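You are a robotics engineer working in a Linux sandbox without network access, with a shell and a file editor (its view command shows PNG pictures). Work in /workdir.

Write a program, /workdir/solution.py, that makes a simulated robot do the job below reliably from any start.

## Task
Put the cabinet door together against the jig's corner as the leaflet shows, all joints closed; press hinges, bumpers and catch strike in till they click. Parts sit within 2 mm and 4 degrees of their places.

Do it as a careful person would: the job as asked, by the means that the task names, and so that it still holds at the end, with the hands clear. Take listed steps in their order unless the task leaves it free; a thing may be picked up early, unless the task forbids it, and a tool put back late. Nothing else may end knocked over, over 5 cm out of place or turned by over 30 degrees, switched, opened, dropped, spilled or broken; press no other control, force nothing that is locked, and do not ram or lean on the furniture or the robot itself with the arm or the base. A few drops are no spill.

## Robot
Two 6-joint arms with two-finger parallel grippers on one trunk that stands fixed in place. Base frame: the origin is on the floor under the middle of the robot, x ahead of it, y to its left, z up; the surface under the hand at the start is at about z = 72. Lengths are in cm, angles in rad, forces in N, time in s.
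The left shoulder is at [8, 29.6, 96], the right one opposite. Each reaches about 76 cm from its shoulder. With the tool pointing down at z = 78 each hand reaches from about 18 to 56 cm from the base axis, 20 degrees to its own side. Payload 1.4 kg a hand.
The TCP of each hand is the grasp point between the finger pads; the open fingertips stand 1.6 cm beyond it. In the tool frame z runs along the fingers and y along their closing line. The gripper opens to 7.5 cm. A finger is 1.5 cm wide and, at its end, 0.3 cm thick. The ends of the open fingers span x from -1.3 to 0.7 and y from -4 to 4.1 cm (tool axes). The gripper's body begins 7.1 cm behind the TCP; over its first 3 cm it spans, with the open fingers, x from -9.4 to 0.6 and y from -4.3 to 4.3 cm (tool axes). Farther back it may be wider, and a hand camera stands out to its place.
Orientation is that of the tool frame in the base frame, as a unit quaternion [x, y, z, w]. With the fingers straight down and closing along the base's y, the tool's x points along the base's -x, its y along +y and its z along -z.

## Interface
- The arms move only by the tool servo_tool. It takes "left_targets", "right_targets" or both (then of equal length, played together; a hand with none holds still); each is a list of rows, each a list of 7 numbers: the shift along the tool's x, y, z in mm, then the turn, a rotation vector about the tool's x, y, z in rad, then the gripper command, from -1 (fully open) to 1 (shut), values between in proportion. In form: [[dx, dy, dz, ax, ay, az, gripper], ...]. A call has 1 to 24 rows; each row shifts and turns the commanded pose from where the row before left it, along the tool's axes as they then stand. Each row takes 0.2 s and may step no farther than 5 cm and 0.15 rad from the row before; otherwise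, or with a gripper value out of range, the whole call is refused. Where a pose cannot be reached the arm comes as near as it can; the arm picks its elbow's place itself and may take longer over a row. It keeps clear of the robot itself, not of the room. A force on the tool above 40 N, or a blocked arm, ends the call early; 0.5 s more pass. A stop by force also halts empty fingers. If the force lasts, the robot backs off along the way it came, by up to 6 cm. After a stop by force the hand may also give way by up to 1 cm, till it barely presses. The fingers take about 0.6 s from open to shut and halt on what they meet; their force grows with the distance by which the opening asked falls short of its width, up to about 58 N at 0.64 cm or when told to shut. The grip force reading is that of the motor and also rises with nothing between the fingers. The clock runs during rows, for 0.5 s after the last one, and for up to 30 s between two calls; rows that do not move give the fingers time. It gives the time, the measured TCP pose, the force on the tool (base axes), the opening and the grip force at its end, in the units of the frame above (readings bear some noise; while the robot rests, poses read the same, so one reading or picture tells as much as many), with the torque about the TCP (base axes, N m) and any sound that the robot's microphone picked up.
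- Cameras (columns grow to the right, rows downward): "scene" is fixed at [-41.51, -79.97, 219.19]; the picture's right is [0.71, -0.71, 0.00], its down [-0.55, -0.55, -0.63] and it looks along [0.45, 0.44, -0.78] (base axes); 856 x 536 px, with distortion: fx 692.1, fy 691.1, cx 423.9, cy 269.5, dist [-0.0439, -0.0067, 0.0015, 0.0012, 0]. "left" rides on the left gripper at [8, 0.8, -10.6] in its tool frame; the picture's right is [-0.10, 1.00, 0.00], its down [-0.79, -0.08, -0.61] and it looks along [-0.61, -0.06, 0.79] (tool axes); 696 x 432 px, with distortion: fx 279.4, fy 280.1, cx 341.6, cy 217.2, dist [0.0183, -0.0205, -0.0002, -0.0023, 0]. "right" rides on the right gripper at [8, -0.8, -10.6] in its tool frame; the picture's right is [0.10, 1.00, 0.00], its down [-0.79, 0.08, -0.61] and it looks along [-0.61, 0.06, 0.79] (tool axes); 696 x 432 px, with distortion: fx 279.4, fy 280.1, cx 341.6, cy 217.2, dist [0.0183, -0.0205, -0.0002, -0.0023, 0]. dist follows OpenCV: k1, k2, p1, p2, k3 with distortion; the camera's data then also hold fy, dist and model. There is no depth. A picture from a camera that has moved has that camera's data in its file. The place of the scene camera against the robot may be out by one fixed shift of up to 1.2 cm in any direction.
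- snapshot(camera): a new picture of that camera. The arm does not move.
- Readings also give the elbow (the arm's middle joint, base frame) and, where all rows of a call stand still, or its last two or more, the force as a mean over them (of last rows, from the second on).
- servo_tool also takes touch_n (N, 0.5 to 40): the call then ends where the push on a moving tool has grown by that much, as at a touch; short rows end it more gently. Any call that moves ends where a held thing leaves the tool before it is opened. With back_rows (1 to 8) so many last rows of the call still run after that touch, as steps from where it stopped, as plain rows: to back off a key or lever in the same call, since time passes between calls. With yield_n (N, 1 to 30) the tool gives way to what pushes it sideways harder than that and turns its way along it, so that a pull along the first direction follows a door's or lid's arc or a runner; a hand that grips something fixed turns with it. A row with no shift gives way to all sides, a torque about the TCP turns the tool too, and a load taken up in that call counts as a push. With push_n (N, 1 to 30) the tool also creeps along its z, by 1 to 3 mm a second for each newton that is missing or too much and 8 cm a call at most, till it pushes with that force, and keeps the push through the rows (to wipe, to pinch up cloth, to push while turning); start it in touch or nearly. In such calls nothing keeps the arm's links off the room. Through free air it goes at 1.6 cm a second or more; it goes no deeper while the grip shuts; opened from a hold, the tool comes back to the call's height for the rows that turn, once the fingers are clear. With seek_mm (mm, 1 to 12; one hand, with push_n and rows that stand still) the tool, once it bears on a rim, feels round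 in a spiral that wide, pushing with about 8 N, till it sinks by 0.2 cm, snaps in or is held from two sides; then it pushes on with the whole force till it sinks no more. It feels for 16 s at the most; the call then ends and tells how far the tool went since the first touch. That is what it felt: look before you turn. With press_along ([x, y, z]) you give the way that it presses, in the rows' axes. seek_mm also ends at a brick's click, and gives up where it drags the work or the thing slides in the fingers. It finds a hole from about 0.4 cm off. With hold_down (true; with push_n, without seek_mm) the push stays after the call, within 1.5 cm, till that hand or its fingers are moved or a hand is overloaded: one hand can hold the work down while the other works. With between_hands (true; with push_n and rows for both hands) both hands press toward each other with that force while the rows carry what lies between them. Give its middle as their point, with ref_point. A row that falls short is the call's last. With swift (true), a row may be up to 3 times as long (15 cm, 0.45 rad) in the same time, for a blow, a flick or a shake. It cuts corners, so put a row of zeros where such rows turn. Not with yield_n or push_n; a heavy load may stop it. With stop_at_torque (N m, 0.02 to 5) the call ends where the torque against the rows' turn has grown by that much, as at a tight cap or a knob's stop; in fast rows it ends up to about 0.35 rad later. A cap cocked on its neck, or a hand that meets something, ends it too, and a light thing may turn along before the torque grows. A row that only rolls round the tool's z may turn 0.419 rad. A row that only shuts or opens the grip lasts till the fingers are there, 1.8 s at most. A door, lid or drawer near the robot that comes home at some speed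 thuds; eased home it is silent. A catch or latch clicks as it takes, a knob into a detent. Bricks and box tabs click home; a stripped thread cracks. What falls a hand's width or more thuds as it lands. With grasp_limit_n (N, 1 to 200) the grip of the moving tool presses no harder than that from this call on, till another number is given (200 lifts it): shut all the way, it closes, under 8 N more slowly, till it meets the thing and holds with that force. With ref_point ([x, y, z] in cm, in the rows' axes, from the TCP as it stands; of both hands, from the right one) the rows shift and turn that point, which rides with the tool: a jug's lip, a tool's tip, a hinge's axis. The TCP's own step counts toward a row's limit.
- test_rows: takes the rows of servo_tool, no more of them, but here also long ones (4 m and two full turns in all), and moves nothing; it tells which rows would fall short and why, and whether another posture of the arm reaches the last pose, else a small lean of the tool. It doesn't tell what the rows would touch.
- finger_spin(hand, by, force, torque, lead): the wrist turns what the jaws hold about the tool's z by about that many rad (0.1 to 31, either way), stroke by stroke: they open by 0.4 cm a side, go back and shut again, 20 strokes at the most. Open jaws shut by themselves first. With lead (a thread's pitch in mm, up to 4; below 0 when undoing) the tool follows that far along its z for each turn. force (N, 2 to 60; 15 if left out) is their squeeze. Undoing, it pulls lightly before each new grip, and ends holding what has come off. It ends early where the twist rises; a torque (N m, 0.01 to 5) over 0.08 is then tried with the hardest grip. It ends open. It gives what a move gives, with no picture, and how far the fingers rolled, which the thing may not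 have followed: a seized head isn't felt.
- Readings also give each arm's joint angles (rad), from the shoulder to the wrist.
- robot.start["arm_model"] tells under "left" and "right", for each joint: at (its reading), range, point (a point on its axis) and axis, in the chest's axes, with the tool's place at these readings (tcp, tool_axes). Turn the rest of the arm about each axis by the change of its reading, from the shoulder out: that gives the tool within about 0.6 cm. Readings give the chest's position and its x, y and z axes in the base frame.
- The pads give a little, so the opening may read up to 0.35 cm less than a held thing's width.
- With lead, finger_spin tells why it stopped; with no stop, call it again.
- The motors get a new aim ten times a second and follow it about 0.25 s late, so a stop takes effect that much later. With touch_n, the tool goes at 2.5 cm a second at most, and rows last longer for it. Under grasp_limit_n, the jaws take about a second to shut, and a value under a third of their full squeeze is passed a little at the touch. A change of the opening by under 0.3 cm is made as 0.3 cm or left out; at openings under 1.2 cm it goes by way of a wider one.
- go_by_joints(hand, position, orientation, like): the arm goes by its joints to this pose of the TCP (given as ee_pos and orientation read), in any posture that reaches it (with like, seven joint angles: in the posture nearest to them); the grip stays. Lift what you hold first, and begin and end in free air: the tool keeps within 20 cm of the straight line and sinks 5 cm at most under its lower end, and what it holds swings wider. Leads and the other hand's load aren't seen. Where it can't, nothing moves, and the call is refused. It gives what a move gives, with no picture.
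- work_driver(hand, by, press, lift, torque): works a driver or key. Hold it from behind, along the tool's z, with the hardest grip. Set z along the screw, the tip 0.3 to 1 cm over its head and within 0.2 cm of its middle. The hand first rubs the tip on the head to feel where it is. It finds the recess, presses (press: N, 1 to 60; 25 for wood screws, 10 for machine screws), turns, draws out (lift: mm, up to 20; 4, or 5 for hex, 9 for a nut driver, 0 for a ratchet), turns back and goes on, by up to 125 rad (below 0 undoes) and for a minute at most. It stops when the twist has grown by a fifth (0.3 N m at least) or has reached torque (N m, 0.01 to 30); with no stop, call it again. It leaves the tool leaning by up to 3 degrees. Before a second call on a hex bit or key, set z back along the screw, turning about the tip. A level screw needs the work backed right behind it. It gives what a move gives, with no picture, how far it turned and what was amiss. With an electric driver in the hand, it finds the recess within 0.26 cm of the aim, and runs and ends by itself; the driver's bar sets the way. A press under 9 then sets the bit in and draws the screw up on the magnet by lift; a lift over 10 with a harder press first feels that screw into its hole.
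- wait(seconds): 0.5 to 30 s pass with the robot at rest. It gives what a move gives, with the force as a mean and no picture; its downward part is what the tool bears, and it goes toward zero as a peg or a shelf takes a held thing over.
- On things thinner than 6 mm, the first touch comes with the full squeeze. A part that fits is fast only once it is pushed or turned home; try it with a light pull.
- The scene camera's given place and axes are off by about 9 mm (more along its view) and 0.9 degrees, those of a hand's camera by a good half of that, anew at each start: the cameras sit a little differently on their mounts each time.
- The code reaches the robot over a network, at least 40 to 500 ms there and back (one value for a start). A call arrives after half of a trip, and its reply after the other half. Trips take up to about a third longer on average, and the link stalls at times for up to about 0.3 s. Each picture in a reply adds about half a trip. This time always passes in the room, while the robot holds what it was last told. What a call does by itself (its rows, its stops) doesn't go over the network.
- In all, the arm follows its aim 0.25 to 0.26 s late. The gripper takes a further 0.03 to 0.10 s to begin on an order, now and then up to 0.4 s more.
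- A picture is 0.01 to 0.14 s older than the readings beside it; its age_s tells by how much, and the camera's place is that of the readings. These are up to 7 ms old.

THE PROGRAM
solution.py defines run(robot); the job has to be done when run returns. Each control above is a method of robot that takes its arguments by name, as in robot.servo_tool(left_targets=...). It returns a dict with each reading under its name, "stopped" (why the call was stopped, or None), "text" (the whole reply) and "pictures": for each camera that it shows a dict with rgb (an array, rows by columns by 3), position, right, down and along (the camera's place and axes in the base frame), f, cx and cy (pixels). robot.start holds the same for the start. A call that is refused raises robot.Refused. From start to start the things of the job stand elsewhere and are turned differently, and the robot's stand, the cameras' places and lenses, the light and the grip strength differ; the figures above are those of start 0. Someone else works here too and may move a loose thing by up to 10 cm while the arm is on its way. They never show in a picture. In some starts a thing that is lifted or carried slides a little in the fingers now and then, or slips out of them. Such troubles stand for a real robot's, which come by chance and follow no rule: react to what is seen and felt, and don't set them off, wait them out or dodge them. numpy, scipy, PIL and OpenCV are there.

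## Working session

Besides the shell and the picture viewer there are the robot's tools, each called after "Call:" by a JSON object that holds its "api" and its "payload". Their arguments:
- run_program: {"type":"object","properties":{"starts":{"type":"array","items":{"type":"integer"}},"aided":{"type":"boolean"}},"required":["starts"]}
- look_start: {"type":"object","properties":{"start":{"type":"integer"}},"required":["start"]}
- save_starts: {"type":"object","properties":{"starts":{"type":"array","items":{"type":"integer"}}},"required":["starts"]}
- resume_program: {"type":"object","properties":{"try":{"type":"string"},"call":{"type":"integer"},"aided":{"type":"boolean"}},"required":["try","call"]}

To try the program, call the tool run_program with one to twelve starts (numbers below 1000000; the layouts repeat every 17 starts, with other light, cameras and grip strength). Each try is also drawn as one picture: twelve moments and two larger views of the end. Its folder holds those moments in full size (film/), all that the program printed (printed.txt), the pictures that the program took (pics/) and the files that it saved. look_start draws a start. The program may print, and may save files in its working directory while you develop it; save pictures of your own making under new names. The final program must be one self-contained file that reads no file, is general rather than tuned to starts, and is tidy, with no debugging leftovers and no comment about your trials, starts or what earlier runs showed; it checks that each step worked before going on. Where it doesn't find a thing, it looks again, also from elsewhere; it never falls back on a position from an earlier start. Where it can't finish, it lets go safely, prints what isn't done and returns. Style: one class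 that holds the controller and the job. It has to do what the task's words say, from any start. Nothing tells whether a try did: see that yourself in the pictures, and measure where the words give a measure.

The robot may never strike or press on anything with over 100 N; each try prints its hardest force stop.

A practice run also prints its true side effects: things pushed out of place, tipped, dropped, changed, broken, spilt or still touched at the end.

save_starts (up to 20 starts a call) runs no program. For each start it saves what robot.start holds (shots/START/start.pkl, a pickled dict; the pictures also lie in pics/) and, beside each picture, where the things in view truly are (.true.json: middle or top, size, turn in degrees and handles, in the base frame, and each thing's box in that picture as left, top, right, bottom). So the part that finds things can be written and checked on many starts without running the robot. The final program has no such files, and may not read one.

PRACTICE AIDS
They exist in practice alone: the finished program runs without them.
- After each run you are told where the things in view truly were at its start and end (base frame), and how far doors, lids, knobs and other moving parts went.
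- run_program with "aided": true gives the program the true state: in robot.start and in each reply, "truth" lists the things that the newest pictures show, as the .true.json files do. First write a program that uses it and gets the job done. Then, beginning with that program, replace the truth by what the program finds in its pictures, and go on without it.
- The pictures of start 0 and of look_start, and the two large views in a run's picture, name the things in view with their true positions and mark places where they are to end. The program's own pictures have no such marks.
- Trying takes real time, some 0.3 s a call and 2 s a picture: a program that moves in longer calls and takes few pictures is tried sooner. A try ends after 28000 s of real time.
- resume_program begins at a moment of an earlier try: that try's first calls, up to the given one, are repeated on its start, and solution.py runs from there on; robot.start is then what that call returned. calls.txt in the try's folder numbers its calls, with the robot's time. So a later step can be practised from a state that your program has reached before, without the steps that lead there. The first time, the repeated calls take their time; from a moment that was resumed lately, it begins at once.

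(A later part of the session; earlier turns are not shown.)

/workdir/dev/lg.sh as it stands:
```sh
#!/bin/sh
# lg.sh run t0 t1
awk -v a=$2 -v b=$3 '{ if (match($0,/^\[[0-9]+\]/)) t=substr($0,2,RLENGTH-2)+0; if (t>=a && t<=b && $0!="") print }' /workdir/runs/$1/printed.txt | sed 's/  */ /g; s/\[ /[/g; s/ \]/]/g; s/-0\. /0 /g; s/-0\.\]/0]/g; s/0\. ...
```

View /workdir/v/a.png

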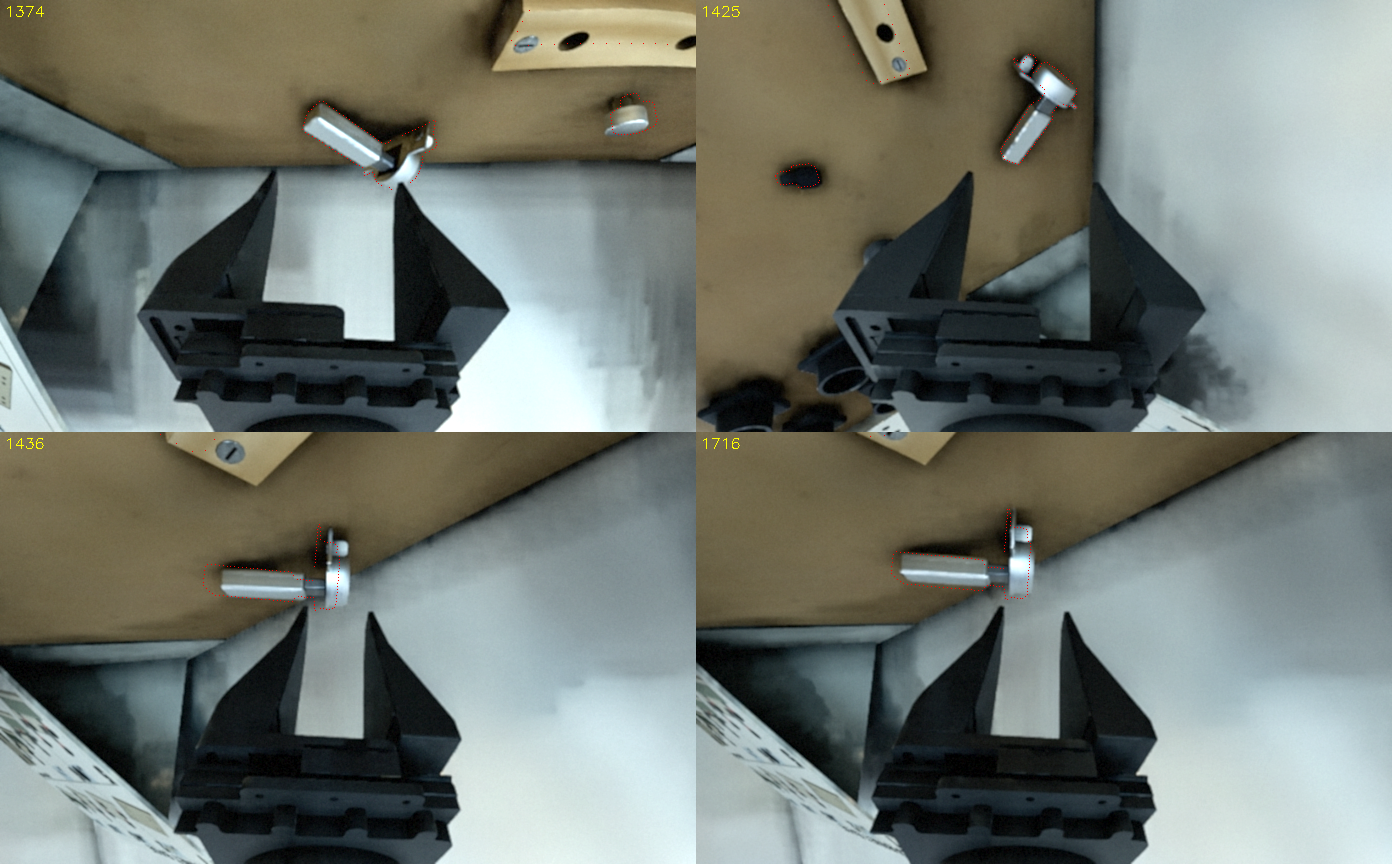

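```bash
cd /workdir; grep -n "CHECKPOINT\|FAILED" runs/042_start91/printed.txt | cut -c1-120 | head -12; sed -n 5,42p runs/042_start91/printed.txt | cut -c1-150 | grep -v TEXT; sh dev/lg.sh 042_start91 690 915 210 | grep -v "TEXT" | head -70
```

```text
32:CHECKPOINT cal call 124 t 258.6
55:CHECKPOINT clear call 150 t 317.0
91:CHECKPOINT b1 call 248 t 501.8
116:CHECKPOINT b2 call 300 t 594.8
143:CHECKPOINT b3 call 356 t 696.0
171:CHECKPOINT b4 call 415 t 797.4
206:[912] FAILED RuntimeError('no hand gets at the plank')
209:[926] FAILED RuntimeError('no hand gets at the plank')
212:[938] FAILED RuntimeError('no hand gets at the plank')
215:[950] FAILED RuntimeError('no hand gets at the plank')
218:[961] FAILED RuntimeError('no hand gets at the plank')
221:[973] FAILED RuntimeError('no hand gets at the plank')
[86] jig left 0.83 [47.03 14.16 72.41]
[86] jig right 0.8 [44.94 13.93 72.36]
[166] find hinge 0.96 [ 11.27 -58.65   1.47] [ 0.85 -0.44 -0.29]
[166] find hinge 0.8 [  6.03 -59.79   1.51] [ 0.36  0.9  -0.26]
[166] find hinge 0.55 [ -1.43 -63.84   0.76] [ 0.   -0.03  1.  ]
[166] find hinge 0.22 [-21.21 -54.83   3.24] [ 0.85  0.43 -0.29]
[166] find hinge 0.95 [  6.03 -59.79   1.51] [ 0.36  0.9  -0.26]
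[166] find hinge 0.55 [ -1.43 -63.84   0.76] [ 0.   -0.03  1.  ]
[166] find hinge 0.22 [-21.21 -54.83   3.24] [ 0.85  0.43 -0.29]
[166] find hinge 0.15 [-23.34 -44.2    1.98] [-0.03  0.06  1.  ]
[166] find bumper 0.9 [ 11.91 -35.93  -0.01] [-1.    0.01  0.  ]
[166] find bumper 0.7 [ -0.17 -51.97   0.13] [0.31 0.95 0.  ]
[166] find bumper 0.59 [  5.49 -58.87  -0.01] [ 1.   -0.01  0.  ]
[166] find bumper 0.4 [  7.58 -60.04   0.  ] [ 0.91 -0.42  0.  ]
[166] find bumper 0.7 [ -0.17 -51.97   0.13] [0.31 0.95 0.  ]
[166] find bumper 0.59 [  5.49 -58.87  -0.01] [ 1.   -0.01  0.  ]
[166] find bumper 0.4 [  7.58 -60.04   0.  ] [ 0.91 -0.42  0.  ]
[166] find bumper 0.34 [  9.65 -57.29   0.06] [-0.88 -0.47  0.  ]
[166] find catch strike 0.32 [-22.17 -39.01   1.93] [-0.13  0.99  0.  ]
[204]  close 0.2 [-22.49 -39.07   1.19] [ 0.89 -0.45  0.  ]
[204] find catch strike 0.3 [-22.08 -45.98   1.86] [0. 0. 1.]
[204] find catch strike 0.29 [-23.81 -45.97   2.07] [ 0.3  -0.95  0.  ]
[204] find catch strike 0.24 [-22.82 -55.94   2.02] [0.82 0.58 0.  ]
[252] find catch strike 0.88 [-18.53 -16.18   0.8 ] [0. 0. 1.]
[252] find catch strike 0.34 [-18.18 -45.99   1.91] [ 0.28 -0.96  0.  ]
[252] find catch strike 0.28 [-16.02 -46.24   1.86] [-0.9   0.45  0.  ]
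[252] find catch strike 0.25 [-10.82 -46.78   1.07] [1.   0.03 0.  ]
CHECKPOINT cal call 124 t 258.6
  cpu 116 rss 244
   hinge stile [-15.59  15.25   0.35] z [0. 0. 1.] yaw 1
   catch stile [-14.58   5.88   0.35] z [0. 0. 1.] yaw -178
   rail [-14.9   23.83   0.35] z [0. 0. 1.] yaw 94
   rail [ 6.16 19.48  0.35] z [0. 0. 1.] yaw 154
   plank [-14.92 -53.47   0.77] z [ 0.01 -0.01  1.  ] yaw -171
   plank [-16.72 -44.74   0.76] z [ 0.02 -0.01  1.  ] yaw -1
   plank [-14.99 -36.1    0.68] z [ 0.01 -0.02  1.  ] yaw 7
   block [  5.92 -44.42   0.15] z [0. 0. 1.] yaw 89
   hinge [ 13.56 -59.85   0.69] z [ 0.85 -0.44 -0.29] yaw -117
[694] anchor 0.86 [-0.02 0.06 -0.08 -0.23 0.54 -0.05]
[694] fit plank 0.8 0.8 [-0.07 -0.01 0 0 0 0.02] [-7.35 -13.95 0.92]
[694] SEATED plank [-0.1 0.05 0 0 0 1.06]
[694] SEATED plank [-0.1 0.05 0 0 0 1.06]
CHECKPOINT b3 call 356 t 696.0
 cpu 166 rss 345
[696] plan plank r 3.9 = 1.1+1.5+1.3+0.0 GOAL [-13. -16.6 0.9] 1.0 z [0.12 0.03 -0.99] [0 0.13 -0.99] cam -0.1 -0.1 w 4.4 1.9 
[696] plan plank l inf = inf+7.4+inf+0.0 GOAL [-13. -16.6 0.9] 1.0 z [-0.71 -0.07 -0.7] [0 -0.71 -0.71] cam 0.7 0.7 w 4.4 0.6 
[696] plan plank r 3.9 = 1.1+1.5+1.3+0.0 GOAL [-13. -16.6 0.9] 1.0 z [0.12 0.03 -0.99] [0 0.13 -0.99] cam -0.1 -0.1 w 4.4 1.9 
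[706] fit plank 0.94 0.94 [0.09 -0.02 0 0 0 0.] [-14.84 -53.48 0.77]
[710] fit plank 0.95 0.95 [0.1 0.07 0 0 0 0.] [-14.74 -53.41 0.77]
[718] closed 4.33 [-0.05 0.09 -0.11 0 0 0.]
[722] fit plank 0.92 0.92 [-0.09 -0.03 0.11 0 -0.01 -0.01] [-14.91 -53.3 4.96]
[722] in hand True 4.33 [-0.01 -0.21 1.13]
[729] fit plank 0.88 0.88 [-0.03 0.01 -0.01 0 0 0.] [-13.17 -16.4 3.83]
[729] in hand True 4.33 [0.02 -0.22 1.14]
[738] put -0.05 [0.08 0.07 -0.05 0.01 -0.01 0]
[744] anchor 0.88 [0.01 0.08 0.05 -0.17 0.57 -0.09]
[744] fit plank 0.95 0.95 [0.01 -0.26 0 0 0 0.] [-13. -16.83 0.92]
[744] push plank [0 1. 0.] right cost 2.9 tool [-0.07 0.25 -0.97] [-0.97 -0.26 0] aside 0 travel 2.83
[763] pushed [0.13 0.16 0.05 0.01 -0.01 0.]
[768] anchor 0.56 [-0.01 -0.05 0.05 -0.22 0 -0.24]
[768] fit plank 0.82 0.82 [0.09 0.09 0 0 0 0.01] [-12.91 -13.91 0.92]
[768] push plank [1. 0 0.] right cost 4.4 tool [0.07 0.25 -0.97] [-0.25 -0.93 -0.26] aside 0 travel 1.33
[786] anchor 0.94 [0.02 0.08 0 -0.34 0.45 -0.18]
[788] short 0.27 [-0.14 0.18 0.15]
[789] short 0.07 [-0.13 0.1 0.07]
[790] short -0.10 [-0.03 0.15 0.1]
[795] anchor 0.92 [0.02 0.04 0.02 -0.33 0.39 -0.15]
[795] fit plank 0.82 0.82 [0.06 0 0 0 0 0] [-11.52 -13.91 0.92]
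[795] SEATED plank [0.06 0.09 0 0 0 0.28]
[795] SEATED plank [0.06 0.09 0 0 0 0.28]
CHECKPOINT b4 call 415 t 797.4
 cpu 178 rss 345
[797] plan plank l inf = inf+7.4+inf+0.0 GOAL [-16.2 -16.9 0.9] 1.0 z [-0.71 -0.07 -0.7] [0 -0.71 -0.71] cam 0.7 0.7 w 4.4 0.6 
[797] loosen [7.63 7.64 7.67 7.84 7.89 8.5] [[-1.1, 1.1], [-1.4, 0.6], [-1.5, 0.0], [-1.1, -1.1], [-1.4, -0.6], [2.8, -1.1]]
[797] fingertips 1 [0.07 0.25 -0.97] 3.7
[815] dragged [-1.06 1.06 0.] [-0.2 0.55 0.03 -0.02 -0.03 0]
[816] dragged [-1.06 1.06 0.] [-0.21 0.55 -0.02 -0.03 -0.03 0]
[818] dragged [-1.06 1.06 0.] [-0.37 0.67 -0.02 -0.03 -0.03 0]
[834] fit plank 0.88 0.88 [0.28 -0.51 0 0 0 0] [-15.08 -36.04 0.68]
[834] plan plank l inf = inf+7.4+inf+0.0 GOAL [-16.2 -16.9 0.9] 1.0 z [-0.71 -0.07 -0.7] [0 -0.71 -0.71] cam 0.7 0.7 w 4.4 0.6 
[834] loosen [8.22 8.24 8.44 8.78 9.08 9.09] [[-1.0, 2.3], [-1.8, 1.8], [-2.3, 1.0], [1.8, 1.8], [3.7, 1.5], [2.8, 2.8]]
[834] fingertips 1 [0.13 0.22 -0.97] 3.9
[853] dragged [-0.96 2.31 0.] [-0.23 0.88 0.01 -0.07 -0.03 -0.01]
[855] dragged [-0.96 2.31 0.] [-0.35 1.31 0.02 -0.06 -0.03 -0.01]
[856] dragged [-0.96 2.31 0.] [-0.56 1.96 0 -0.02 -0.02 0.]
[873] consensus 0.16>0.16
[873] slid 0.16>0.17 [0.01 0.33 -0.09 -0.06 -0.01 -0.04]
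[873] fit plank 0.16 0.16 [0.31 0.25 0 0 0 -0.02] [-15.36 -33.76 0.68]
[873] find plank 0.98 [-15.11 -36.06 0.65] [0 0.01 1.]
[873] find plank 0.53 [-20.15 -36.68 0.85] [-0.01 0.16 0.99]
[873] find plank 0.28 [-10.63 -35.53 0.71] [-0.02 0.11 0.99]
[873] find plank 0.24 [-26.32 -36.72 0.47] [-0.02 0.02 1.]
[873] plan plank l inf = inf+7.4+inf+0.0 GOAL [-16.2 -16.9 0.9] 1.0 z [-0.71 -0.09 -0.7] [0 -0.71 -0.71] cam 0.7 0.7 w 4.4 0.6 
[873] loosen [8.82 8.84 8.99 9.3 9.68 9.68] [[-1.3, 3.2], [-2.5, 2.5], [2.5, 2.5], [3.2, -1.3], [4.6, 1.9], [3.5, 3.5]]
[873] fingertips 1 [0.18 -0.18 -0.97] 4.1
[896] dragged [-1.34 3.23 0.] [-0.68 2.29 -0.01 -0.05 -0.03 0]
[898] dragged [-1.34 3.23 0.] [-2.19 4.28 -0.59 0.05 0.03 0.01]
[912] consensus 0.06>0.06
[912] slid 0.06>0.16 [-2.27 -0.86 0.39 -0.02 -0.05 -0.06]
[912] fit plank 0.06 0.06 [0.13 -0.2 0 0 0 0.03] [-17.48 -31.5 0.65]
[912] find plank 0.98 [-16.38 -32.87 0.28] [0.01 0.33 0.94]
[912] find plank 0.38 [-20.42 -32.85 0.28] [0.01 0.34 0.94]
[912] find plank 0.33 [-25.12 -32.67 0.02] [-0.04 0.33 0.94]
[912] find plank 0.28 [-11.73 -32.85 0.18] [0.02 0.34 0.94]
[912] loosen [inf inf inf inf inf inf] []
[912] FAILED RuntimeError('no hand gets at the plank')
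```

```bash
cd /workdir; grep -B1 -A0 " loosen" runs/0[34]*/printed.txt | grep -v "^--" | cut -c1-170 | grep -v "042_start91" | head -40; grep -n "CHECKPOINT\|FAILED\|STOPPED\|heard" runs/042_start100/printed.txt | cut -c1-120
```

```text
runs/041_start78/printed.txt-[763] find plank 0.24 [ -7.52 -19.31   0.3 ] [0.32 0.04 0.95]
runs/041_start78/printed.txt:[763]  loosen [inf inf inf inf inf inf] []
runs/041_start78/printed.txt-[783] find plank 0.25 [ -7.42 -19.45   1.82] [-0.54  0.01  0.84]
runs/041_start78/printed.txt:[783]  loosen [10.29 10.32 10.35 10.38 10.4  11.13] [[-2.1, 2.1], [-2.8, 1.1], [-3.0, 0.0], [-2.8, -1.1], [-2.1, -2.1], [-4.6, 1.9]]
runs/041_start78/printed.txt-[833] find plank 0.16 [ -9.48 -24.55   1.04] [-0.42  0.06  0.9 ]
runs/041_start78/printed.txt:[833]  loosen [8.84 8.86 8.94 9.25 9.72 9.75] [[-2.3, 1.0], [-2.5, 0.0], [-2.3, -1.0], [-1.8, -1.8], [-4.0, 0.0], [-3.7, -1.5]]
runs/041_start78/printed.txt-[1042] find plank 0.24 [ -7.21 -19.36   1.89] [-0.53  0.    0.85]
runs/041_start78/printed.txt:[1042]  loosen [inf inf inf inf inf inf] []
runs/041_start78/printed.txt-[1073] find plank 0.26 [ -7.37 -19.3    0.19] [ 0.46 -0.04  0.89]
runs/041_start78/printed.txt:[1073]  loosen [13.95 20.81   inf   inf   inf   inf] [[-3.8, -9.2], [-0.0, -10.0]]
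runs/041_start78/printed.txt-[1289] find plank 0.25 [ -7.49 -19.17   0.29] [0.33 0.05 0.94]
runs/041_start78/printed.txt:[1289]  loosen [inf inf inf inf inf inf] []
runs/041_start79/printed.txt-[784] plan plank l inf = inf+7.4+inf+0.0 GOAL [-16.2 -16.9   0.9] 1.0 z [ 0.71  0.18 -0.68] [-0.   -0.71 -0.71] cam 0.7 0.7 w 4.4 0.6 
runs/041_start79/printed.txt:[784]  loosen [17.49 17.53 19.12 23.08 23.09 23.09] [[0.0, 9.5], [0.0, 12.0], [4.6, 11.1], [1.3, 3.2], [2.5, 2.5], [3.2, 1.3]]
runs/041_start80/printed.txt-  cpu 227 rss 349
runs/041_start80/printed.txt:[1230]  loosen [22.46 22.62 23.17 23.17 23.6  24.37] [[1.3, -3.2], [2.5, -2.5], [1.9, -4.6], [3.5, -3.5], [3.2, -1.3], [2.7, -6.5]]
runs/042_start100/printed.txt-[963] plan plank l inf = inf+7.4+inf+0.0 GOAL [-16.2 -16.9   0.9] 1.0 z [-0.71  0.   -0.7 ] [-0.   -0.71 -0.71] cam 0.7 0.7 w 4.4 0.6 
runs/042_start100/printed.txt:[963]  loosen [10.29 11.64 11.77 11.77 11.77 11.78] [[5.0, 0.0], [0.0, 3.0], [6.9, 2.9], [5.3, 5.3], [7.5, 0.0], [1.1, 2.8]]
runs/042_start100/printed.txt-[1034] plan plank l inf = inf+7.4+inf+0.0 GOAL [-16.2 -16.9   0.9] 1.0 z [-0.64 -0.01 -0.77] [-0.   -0.71 -0.71] cam 0.6 0.7 w 4.4 0.6 
runs/042_start100/printed.txt:[1034]  loosen [12.48 12.52 12.61 12.69 12.71 12.84] [[0.0, 5.0], [-1.9, 4.6], [-1.3, 3.2], [-2.7, 6.5], [-3.5, 3.5], [-2.5, 2.5]]
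runs/042_start85/printed.txt-  cpu 183 rss 242
runs/042_start85/printed.txt:[939]  loosen [5.44 5.44 5.53 6.29 6.3  6.34] [[0.6, 1.4], [0.0, 1.5], [-0.6, 1.4], [2.1, 2.1], [1.1, 2.8], [0.0, 3.0]]
runs/042_start85/printed.txt-[971] find catch stile 0.16 [-9.7   4.29  0.35] [0. 0. 1.]
runs/042_start85/printed.txt:[971]  loosen [6.   6.03 6.04 6.87 6.88 6.9 ] [[1.8, 1.8], [1.0, 2.3], [0.0, 2.5], [3.7, 1.5], [2.8, 2.8], [1.5, 3.7]]
47:CHECKPOINT cal call 203 t 455.3
72:CHECKPOINT clear call 238 t 513.5
80:  [544.8] TEXT heard: thud | stopped in row 5 (left hand): the held thing left the tool; the commanded pose is now th
81:[545] STOPPED stopped in row 5 (left hand): the held thing left the tool; the commanded pose is now the measured one
82:[546] FAILED RuntimeError('the hinge stile has slipped out')
83:[547] STOPPED None
116:CHECKPOINT b1 call 327 t 681.1
141:CHECKPOINT b2 call 379 t 775.2
170:CHECKPOINT b3 call 435 t 868.5
197:CHECKPOINT b4 call 492 t 963.0
225:[1120] STOPPED stopped in row 6 (left hand): the held thing left the tool; the commanded pose is now the measured on
229:[1122] FAILED RuntimeError('the plank has slipped out')
230:[1123] STOPPED None
267:CHECKPOINT b5 call 636 t 1245.3
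297:CHECKPOINT b6 call 712 t 1376.1
320:CHECKPOINT b7 call 761 t 1467.1
355:  [1612.5] TEXT heard: snap
357:CHECKPOINT h1 call 835 t 1619.2
390:  [1794.5] TEXT heard: snap
392:CHECKPOINT h2 call 939 t 1801.7
413:  [1895.6] TEXT heard: snap
415:CHECKPOINT h3 call 992 t 1900.9
422:[1936] FAILED RuntimeError('the fingers missed the bumper')
436:  [2037.8] TEXT heard: pop
456:  [2101.5] TEXT heard: snap
467:[2125] STOPPED stopped in row 2 (left hand): the force on the tool passed its limit at 44 N (the readings are from a
475:[2140] STOPPED stopped in row 3 (left hand): the force on the tool passed its limit at 44 N (the readings are from a
483:[2154] STOPPED stopped in row 3 (left hand): the force on the tool passed its limit at 42 N (the readings are from a
485:CHECKPOINT h4 call 1138 t 2159.7
572:[2419] FAILED RuntimeError("the bumper doesn't go into its hole")
653:[2668] FAILED RuntimeError("the bumper doesn't go into its hole")
758:[2995] FAILED RuntimeError("the bumper doesn't go into its hole")
815:CHECKPOINT crash call 1647 t 3152.7
```

```bash
cd /workdir; sh dev/lg.sh 042_start100 1795 2230 190 | grep -v "TEXT stopped" | cut -c1-190
```

```text
[1802] plan catch strike r 6.5 = 1.2+0.5+4.8+0.0 GOAL [-21.2 -14. 2.3] 1.0 z [-0.09 0.24 -0.97] [-0.13 0.22 -0.97] cam 0.3 0.3 w 1.8 1.9 
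[1817] fit catch strike 1.17 0.84 [0.06 0.52 0 0 0 0.] [-2.01 -40.69 0.39]
[1826] closed 1.61 [0.17 0.02 0.04 0 0 -0.01]
[1830] fit catch strike 0.72 0.42 [0.03 -0.07 0.03 0 0 0.] [-1.93 -40.79 4.04]
[1830] in hand True 1.61 [-0.14 -0.01 1.7]
[1836] anchor 0.79 [-0.04 0.13 -0.03 0.01 0.07 0.31]
[1836] fit catch stile 0.81 0.81 [-0.09 0.45 0 0 0 -0.01] [-20.34 -13.55 0.95]
[1840] fit catch strike 0.76 0.69 [-0.13 0.22 -0.09 0 0 0] [-21.71 -14.01 4.72]
[1840] in hand True 1.61 [0.11 -0.01 1.79]
[1847] fit catch stile 0.89 0.89 [-0.07 0.17 0.06 -0.01 0 0.] [-20.41 -13.38 1.01]
[1847] fit catch strike 0.65 0.43 [-0.01 0.02 0 0 0 0.] [-21.56 -14.36 2.76]
[1847] at [-0.99 -0.11 0.] way [0.26 0.97 0.] turn [0.94 -0.32 -0.01]
[1853] touched 0 [-0.34 -0.17 0.03] -0.03
[1858] swept [0.19 0.06 -0.69] 0.69
[1863] fingertips 0 [0 -0.26 -0.97] 7.3
[1880] fit catch stile 0.95 0.95 [-0.02 -0.71 -0.07 0 0 0.01] [-20.38 -14.25 0.88]
[1880] fit catch strike 0.43 0.5 [-0.01 0.11 -0.04 0 0 0.] [-21.36 -13.43 1.86]
[1893] press 6 [-0.05 -0.04 0.16] [-1.7, 0.9, 9.6]
[1894] press 12 [-0.02 0.01 0.12] [-0.3, -1.0, 14.5]
 [1895.6] TEXT heard: snap
[1896] press 18 [-0.03 -0.01 0] [0.0, -0.7, 20.5]
CHECKPOINT h3 call 992 t 1900.9
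 cpu 297 rss 308
[1901] plan bumper l inf = inf+2.7+inf+0.0 GOAL [-21.3 -2. 1.9] 1.0 z [-0.87 0.5 0.] [0 0 1.] cam 0.0 0.0 w 1.4 0.6 
[1901] plan bumper l 9.1 = 2.0+2.6+4.5+0.0 GOAL [-21.3 -2. 1.9] 1.0 z [0.34 0.17 -0.92] [0 -0.38 -0.92] cam 0.4 0.4 w 1.4 1.1 
[1901] plan bumper l 5.8 = 2.1+0.3+3.4+0.0 GOAL [-21.3 -2. 2.3] 1.0 z [0.34 0.17 -0.92] [0 -0.38 -0.92] cam 0.4 0.4 w 1.4 1.9 
[1917] fit bumper 0.64 0.54 [0.34 0.06 0 0 0 0.] [2.32 -35.38 0.45]
[1935] closed 0.0 [-0.05 -0.03 0.05 0 0 0]
[1936] FAILED RuntimeError('the fingers missed the bumper')
[1962] again bumper 0.06 [2.09 -35.45 0.5]
[1962] find bumper 0.61 [0.93 -35.8 0.42] [0 0 1.]
[1985] close 0.62 [1.33 -35.43 0.21] [-0.98 0.19 0.]
[1985] find bumper 0.14 [2.17 -25.11 0.64] [0.11 0.99 0.]
[1985] find bumper 0.14 [2.12 -27.36 0.14] [-0.01 -1. 0.]
[1985] find bumper 0.13 [2.68 -24.03 2.91] [0.22 -0.97 0.]
[1985] plan bumper l 24.2 = 9.4+2.1+12.7+0.0 GOAL [-21.3 -2. 2.3] 1.0 z [0.6 -0.11 -0.79] [-0.57 -0.56 -0.61] cam -0.6 0.8 w 1.4 1.1 
[1999] fit bumper 0.82 0.71 [0.04 -0.49 0 0 0 0.15] [1.37 -35.92 0.21]
[2016] ground -0.11682242145810884
[2017] fit bumper 0.86 0.76 [0.22 -0.09 -0.07 0 0 -0.05] [1.59 -36. 0.03]
[2028] closed 1.25 [0.11 -0.04 0.12 -0.01 -0.01 0.]
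[2031] fit bumper 0.81 0.48 [0.01 0 0.04 0 0 0] [1.74 -36. 4.13]
[2031] in hand True 1.25 [0.96 0 1.71]
 [2037.8] TEXT heard: pop
[2042] anchor 0.46 [0.15 -0.06 0.12 -0.08 0 0.17]
[2042] fit catch stile 0.23 0.23 [-0.13 0.06 0 0 0 0.01] [-20.48 -13.49 0.95]
[2053] anchor 0.93 [-0.06 -0.04 -0.04 0.43 -0.04 -0.14]
[2053] anchor 0.81 [0 0.07 -0.01 0.26 0.02 0.1]
[2053] consensus 0.35>0.91
[2053] fit catch stile 0.91 0.35 [-0.92 -0.5 0 0 0 -0.03] [-21.28 -14.05 0.95]
[2059] fit bumper 0.78 0.71 [-0.03 -0.03 0.01 0 0 0.] [-21.21 -1.96 5.18]
[2059] in hand True 1.25 [0.99 0 1.7]
[2066] fit catch stile 0.95 0.95 [0.01 -0.02 -0.22 0 0 0] [-21.27 -14.07 0.73]
[2066] fit bumper 0.68 0.44 [-0.02 -0.02 0 0 0 0.] [-22.21 -3.07 2.56]
[2066] at [-0.63 -0.12 0.] way [0.71 0.7 0.] turn [0.43 -0.75 0.13]
[2072] touched 0 [-0.26 -0.23 -0.14] 0.14
[2076] swept [0.19 0.04 -0.34] 0.34
[2077] wiggled 3.5 [0.19 0.05 -0.37] 0.37
[2079] wiggled 5 [0.15 -0.07 -0.63] 0.63
[2085] fingertips 0 [0.07 0.25 -0.97] 4.3
[2092] fit catch stile 0.86 0.86 [0.11 0.06 -0.04 0 0 0.] [-21.17 -13.99 0.91]
[2092] fit bumper 0.75 0.7 [0.04 0.04 -0.05 0 0 0.] [-21.83 -2.48 1.85]
[2100] press 6 [0.08 -0.14 0.17] [0.5, -0.4, 10.4]
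 [2101.5] TEXT heard: snap
[2102] press 12 [0.07 -0.18 0.08] [0.0, -0.3, 13.5]
[2106] fingertips 0 [0.07 0.25 -0.97] 3.4
[2110] fit catch stile 0.86 0.86 [0.11 0.08 -0.11 0 0 0] [-21.17 -13.97 0.84]
[2110] fit bumper 0.82 0.76 [0.03 -0.02 -0.06 0 0 0.] [-21.84 -2.54 1.84]
[2118] press 6 [0.14 -0.06 0.16] [-3.5, -0.1, 12.5]
[2119] press 12 [0.21 -0.07 0.14] [-0.5, 0.3, 16.5]
[2121] press 18 [0.07 -0.1 0.07] [0.5, 0.8, 23.2]
[2122] press 24 [-0.03 -0.14 -0.07] [0.8, 2.0, 27.2]
[2124] press 30 [-0.2 -0.16 -0.18] [1.4, 0.3, 29.4]
[2125] STOPPED stopped in row 2 (left hand): the force on the tool passed its limit at 44 N (the readings are from after the stop); the commanded pose is now the measured one
[2126] jab [0.55 0 0.22] [0.9, 0.7, 2.4]
[2133] press 6 [0.05 -0.01 0.18] [0.0, 0.5, 9.5]
[2134] press 12 [0.09 -0.04 0.17] [0.2, 0.5, 16.1]
[2136] press 18 [0.1 -0.01 0.12] [1.0, -0.3, 20.0]
[2137] press 24 [-0.26 -0.07 -0.09] [0.1, 0.1, 24.7]
[2139] press 30 [-0.32 -0.13 -0.16] [1.4, 1.6, 27.6]
[2140] STOPPED stopped in row 3 (left hand): the force on the tool passed its limit at 44 N (the readings are from after the stop); the commanded pose is now the measured one
[2141] jab [0.06 -0.01 0.22] [-2.6, -0.3, 2.0]
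[2147] press 6 [-0.02 -0.06 0.13] [-1.0, -0.8, 12.6]
[2149] press 12 [0.04 -0.05 0.11] [-0.9, 0.3, 16.8]
[2150] press 18 [0.08 -0.1 0.08] [-1.3, 0.3, 24.0]
[2152] press 24 [-0.27 -0.14 -0.15] [0.2, 0.4, 25.9]
[2153] press 30 [-0.31 -0.16 -0.17] [0.3, 1.6, 27.5]
[2154] STOPPED stopped in row 3 (left hand): the force on the tool passed its limit at 42 N (the readings are from after the stop); the commanded pose is now the measured one
[2155] jab [0.03 -0.1 0.24] [0.3, -0.3, 0.4]
CHECKPOINT h4 call 1138 t 2159.7
 cpu 322 rss 308
[2160] plan bumper l 25.6 = 12.8+2.3+10.5+0.0 GOAL [-22.7 -25.5 2.3] 1.0 z [0.61 -0.35 -0.71] [0.02 0.71 -0.71] cam -0.7 0.7 w 1.4 1.1 
[2176] fit bumper 0.87 0.69 [0.46 0.16 0 0 0 0.08] [-18.53 11.41 0.1]
[2195] ground 0.04861557919655746
[2196] fit bumper 0.89 0.82 [0.05 -0.02 -0.07 0 0 0.02] [-18.48 11.4 0.08]
[2205] closed 1.25 [0.08 0.14 0.08 0 0 0.]
[2208] fit bumper 0.89 0.71 [0.01 -0.01 0.09 0 0 0] [-18.36 11.51 4.21]
[2208] in hand True 1.25 [0.92 0.01 1.61]
[2218] anchor 0.72 [-0.06 0.02 0.06 0.09 0.02 -0.05]
[2218] fit catch stile 0.93 0.93 [0.17 -0.17 0 0 0 -0.01] [-21.1 -14.22 0.95]
[2221] fit bumper 0.87 0.51 [0 -0.01 0 0 0 0.] [-22.69 -25.6 5.36]
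[2221] in hand True 1.25 [0.91 0.01 1.61]
```

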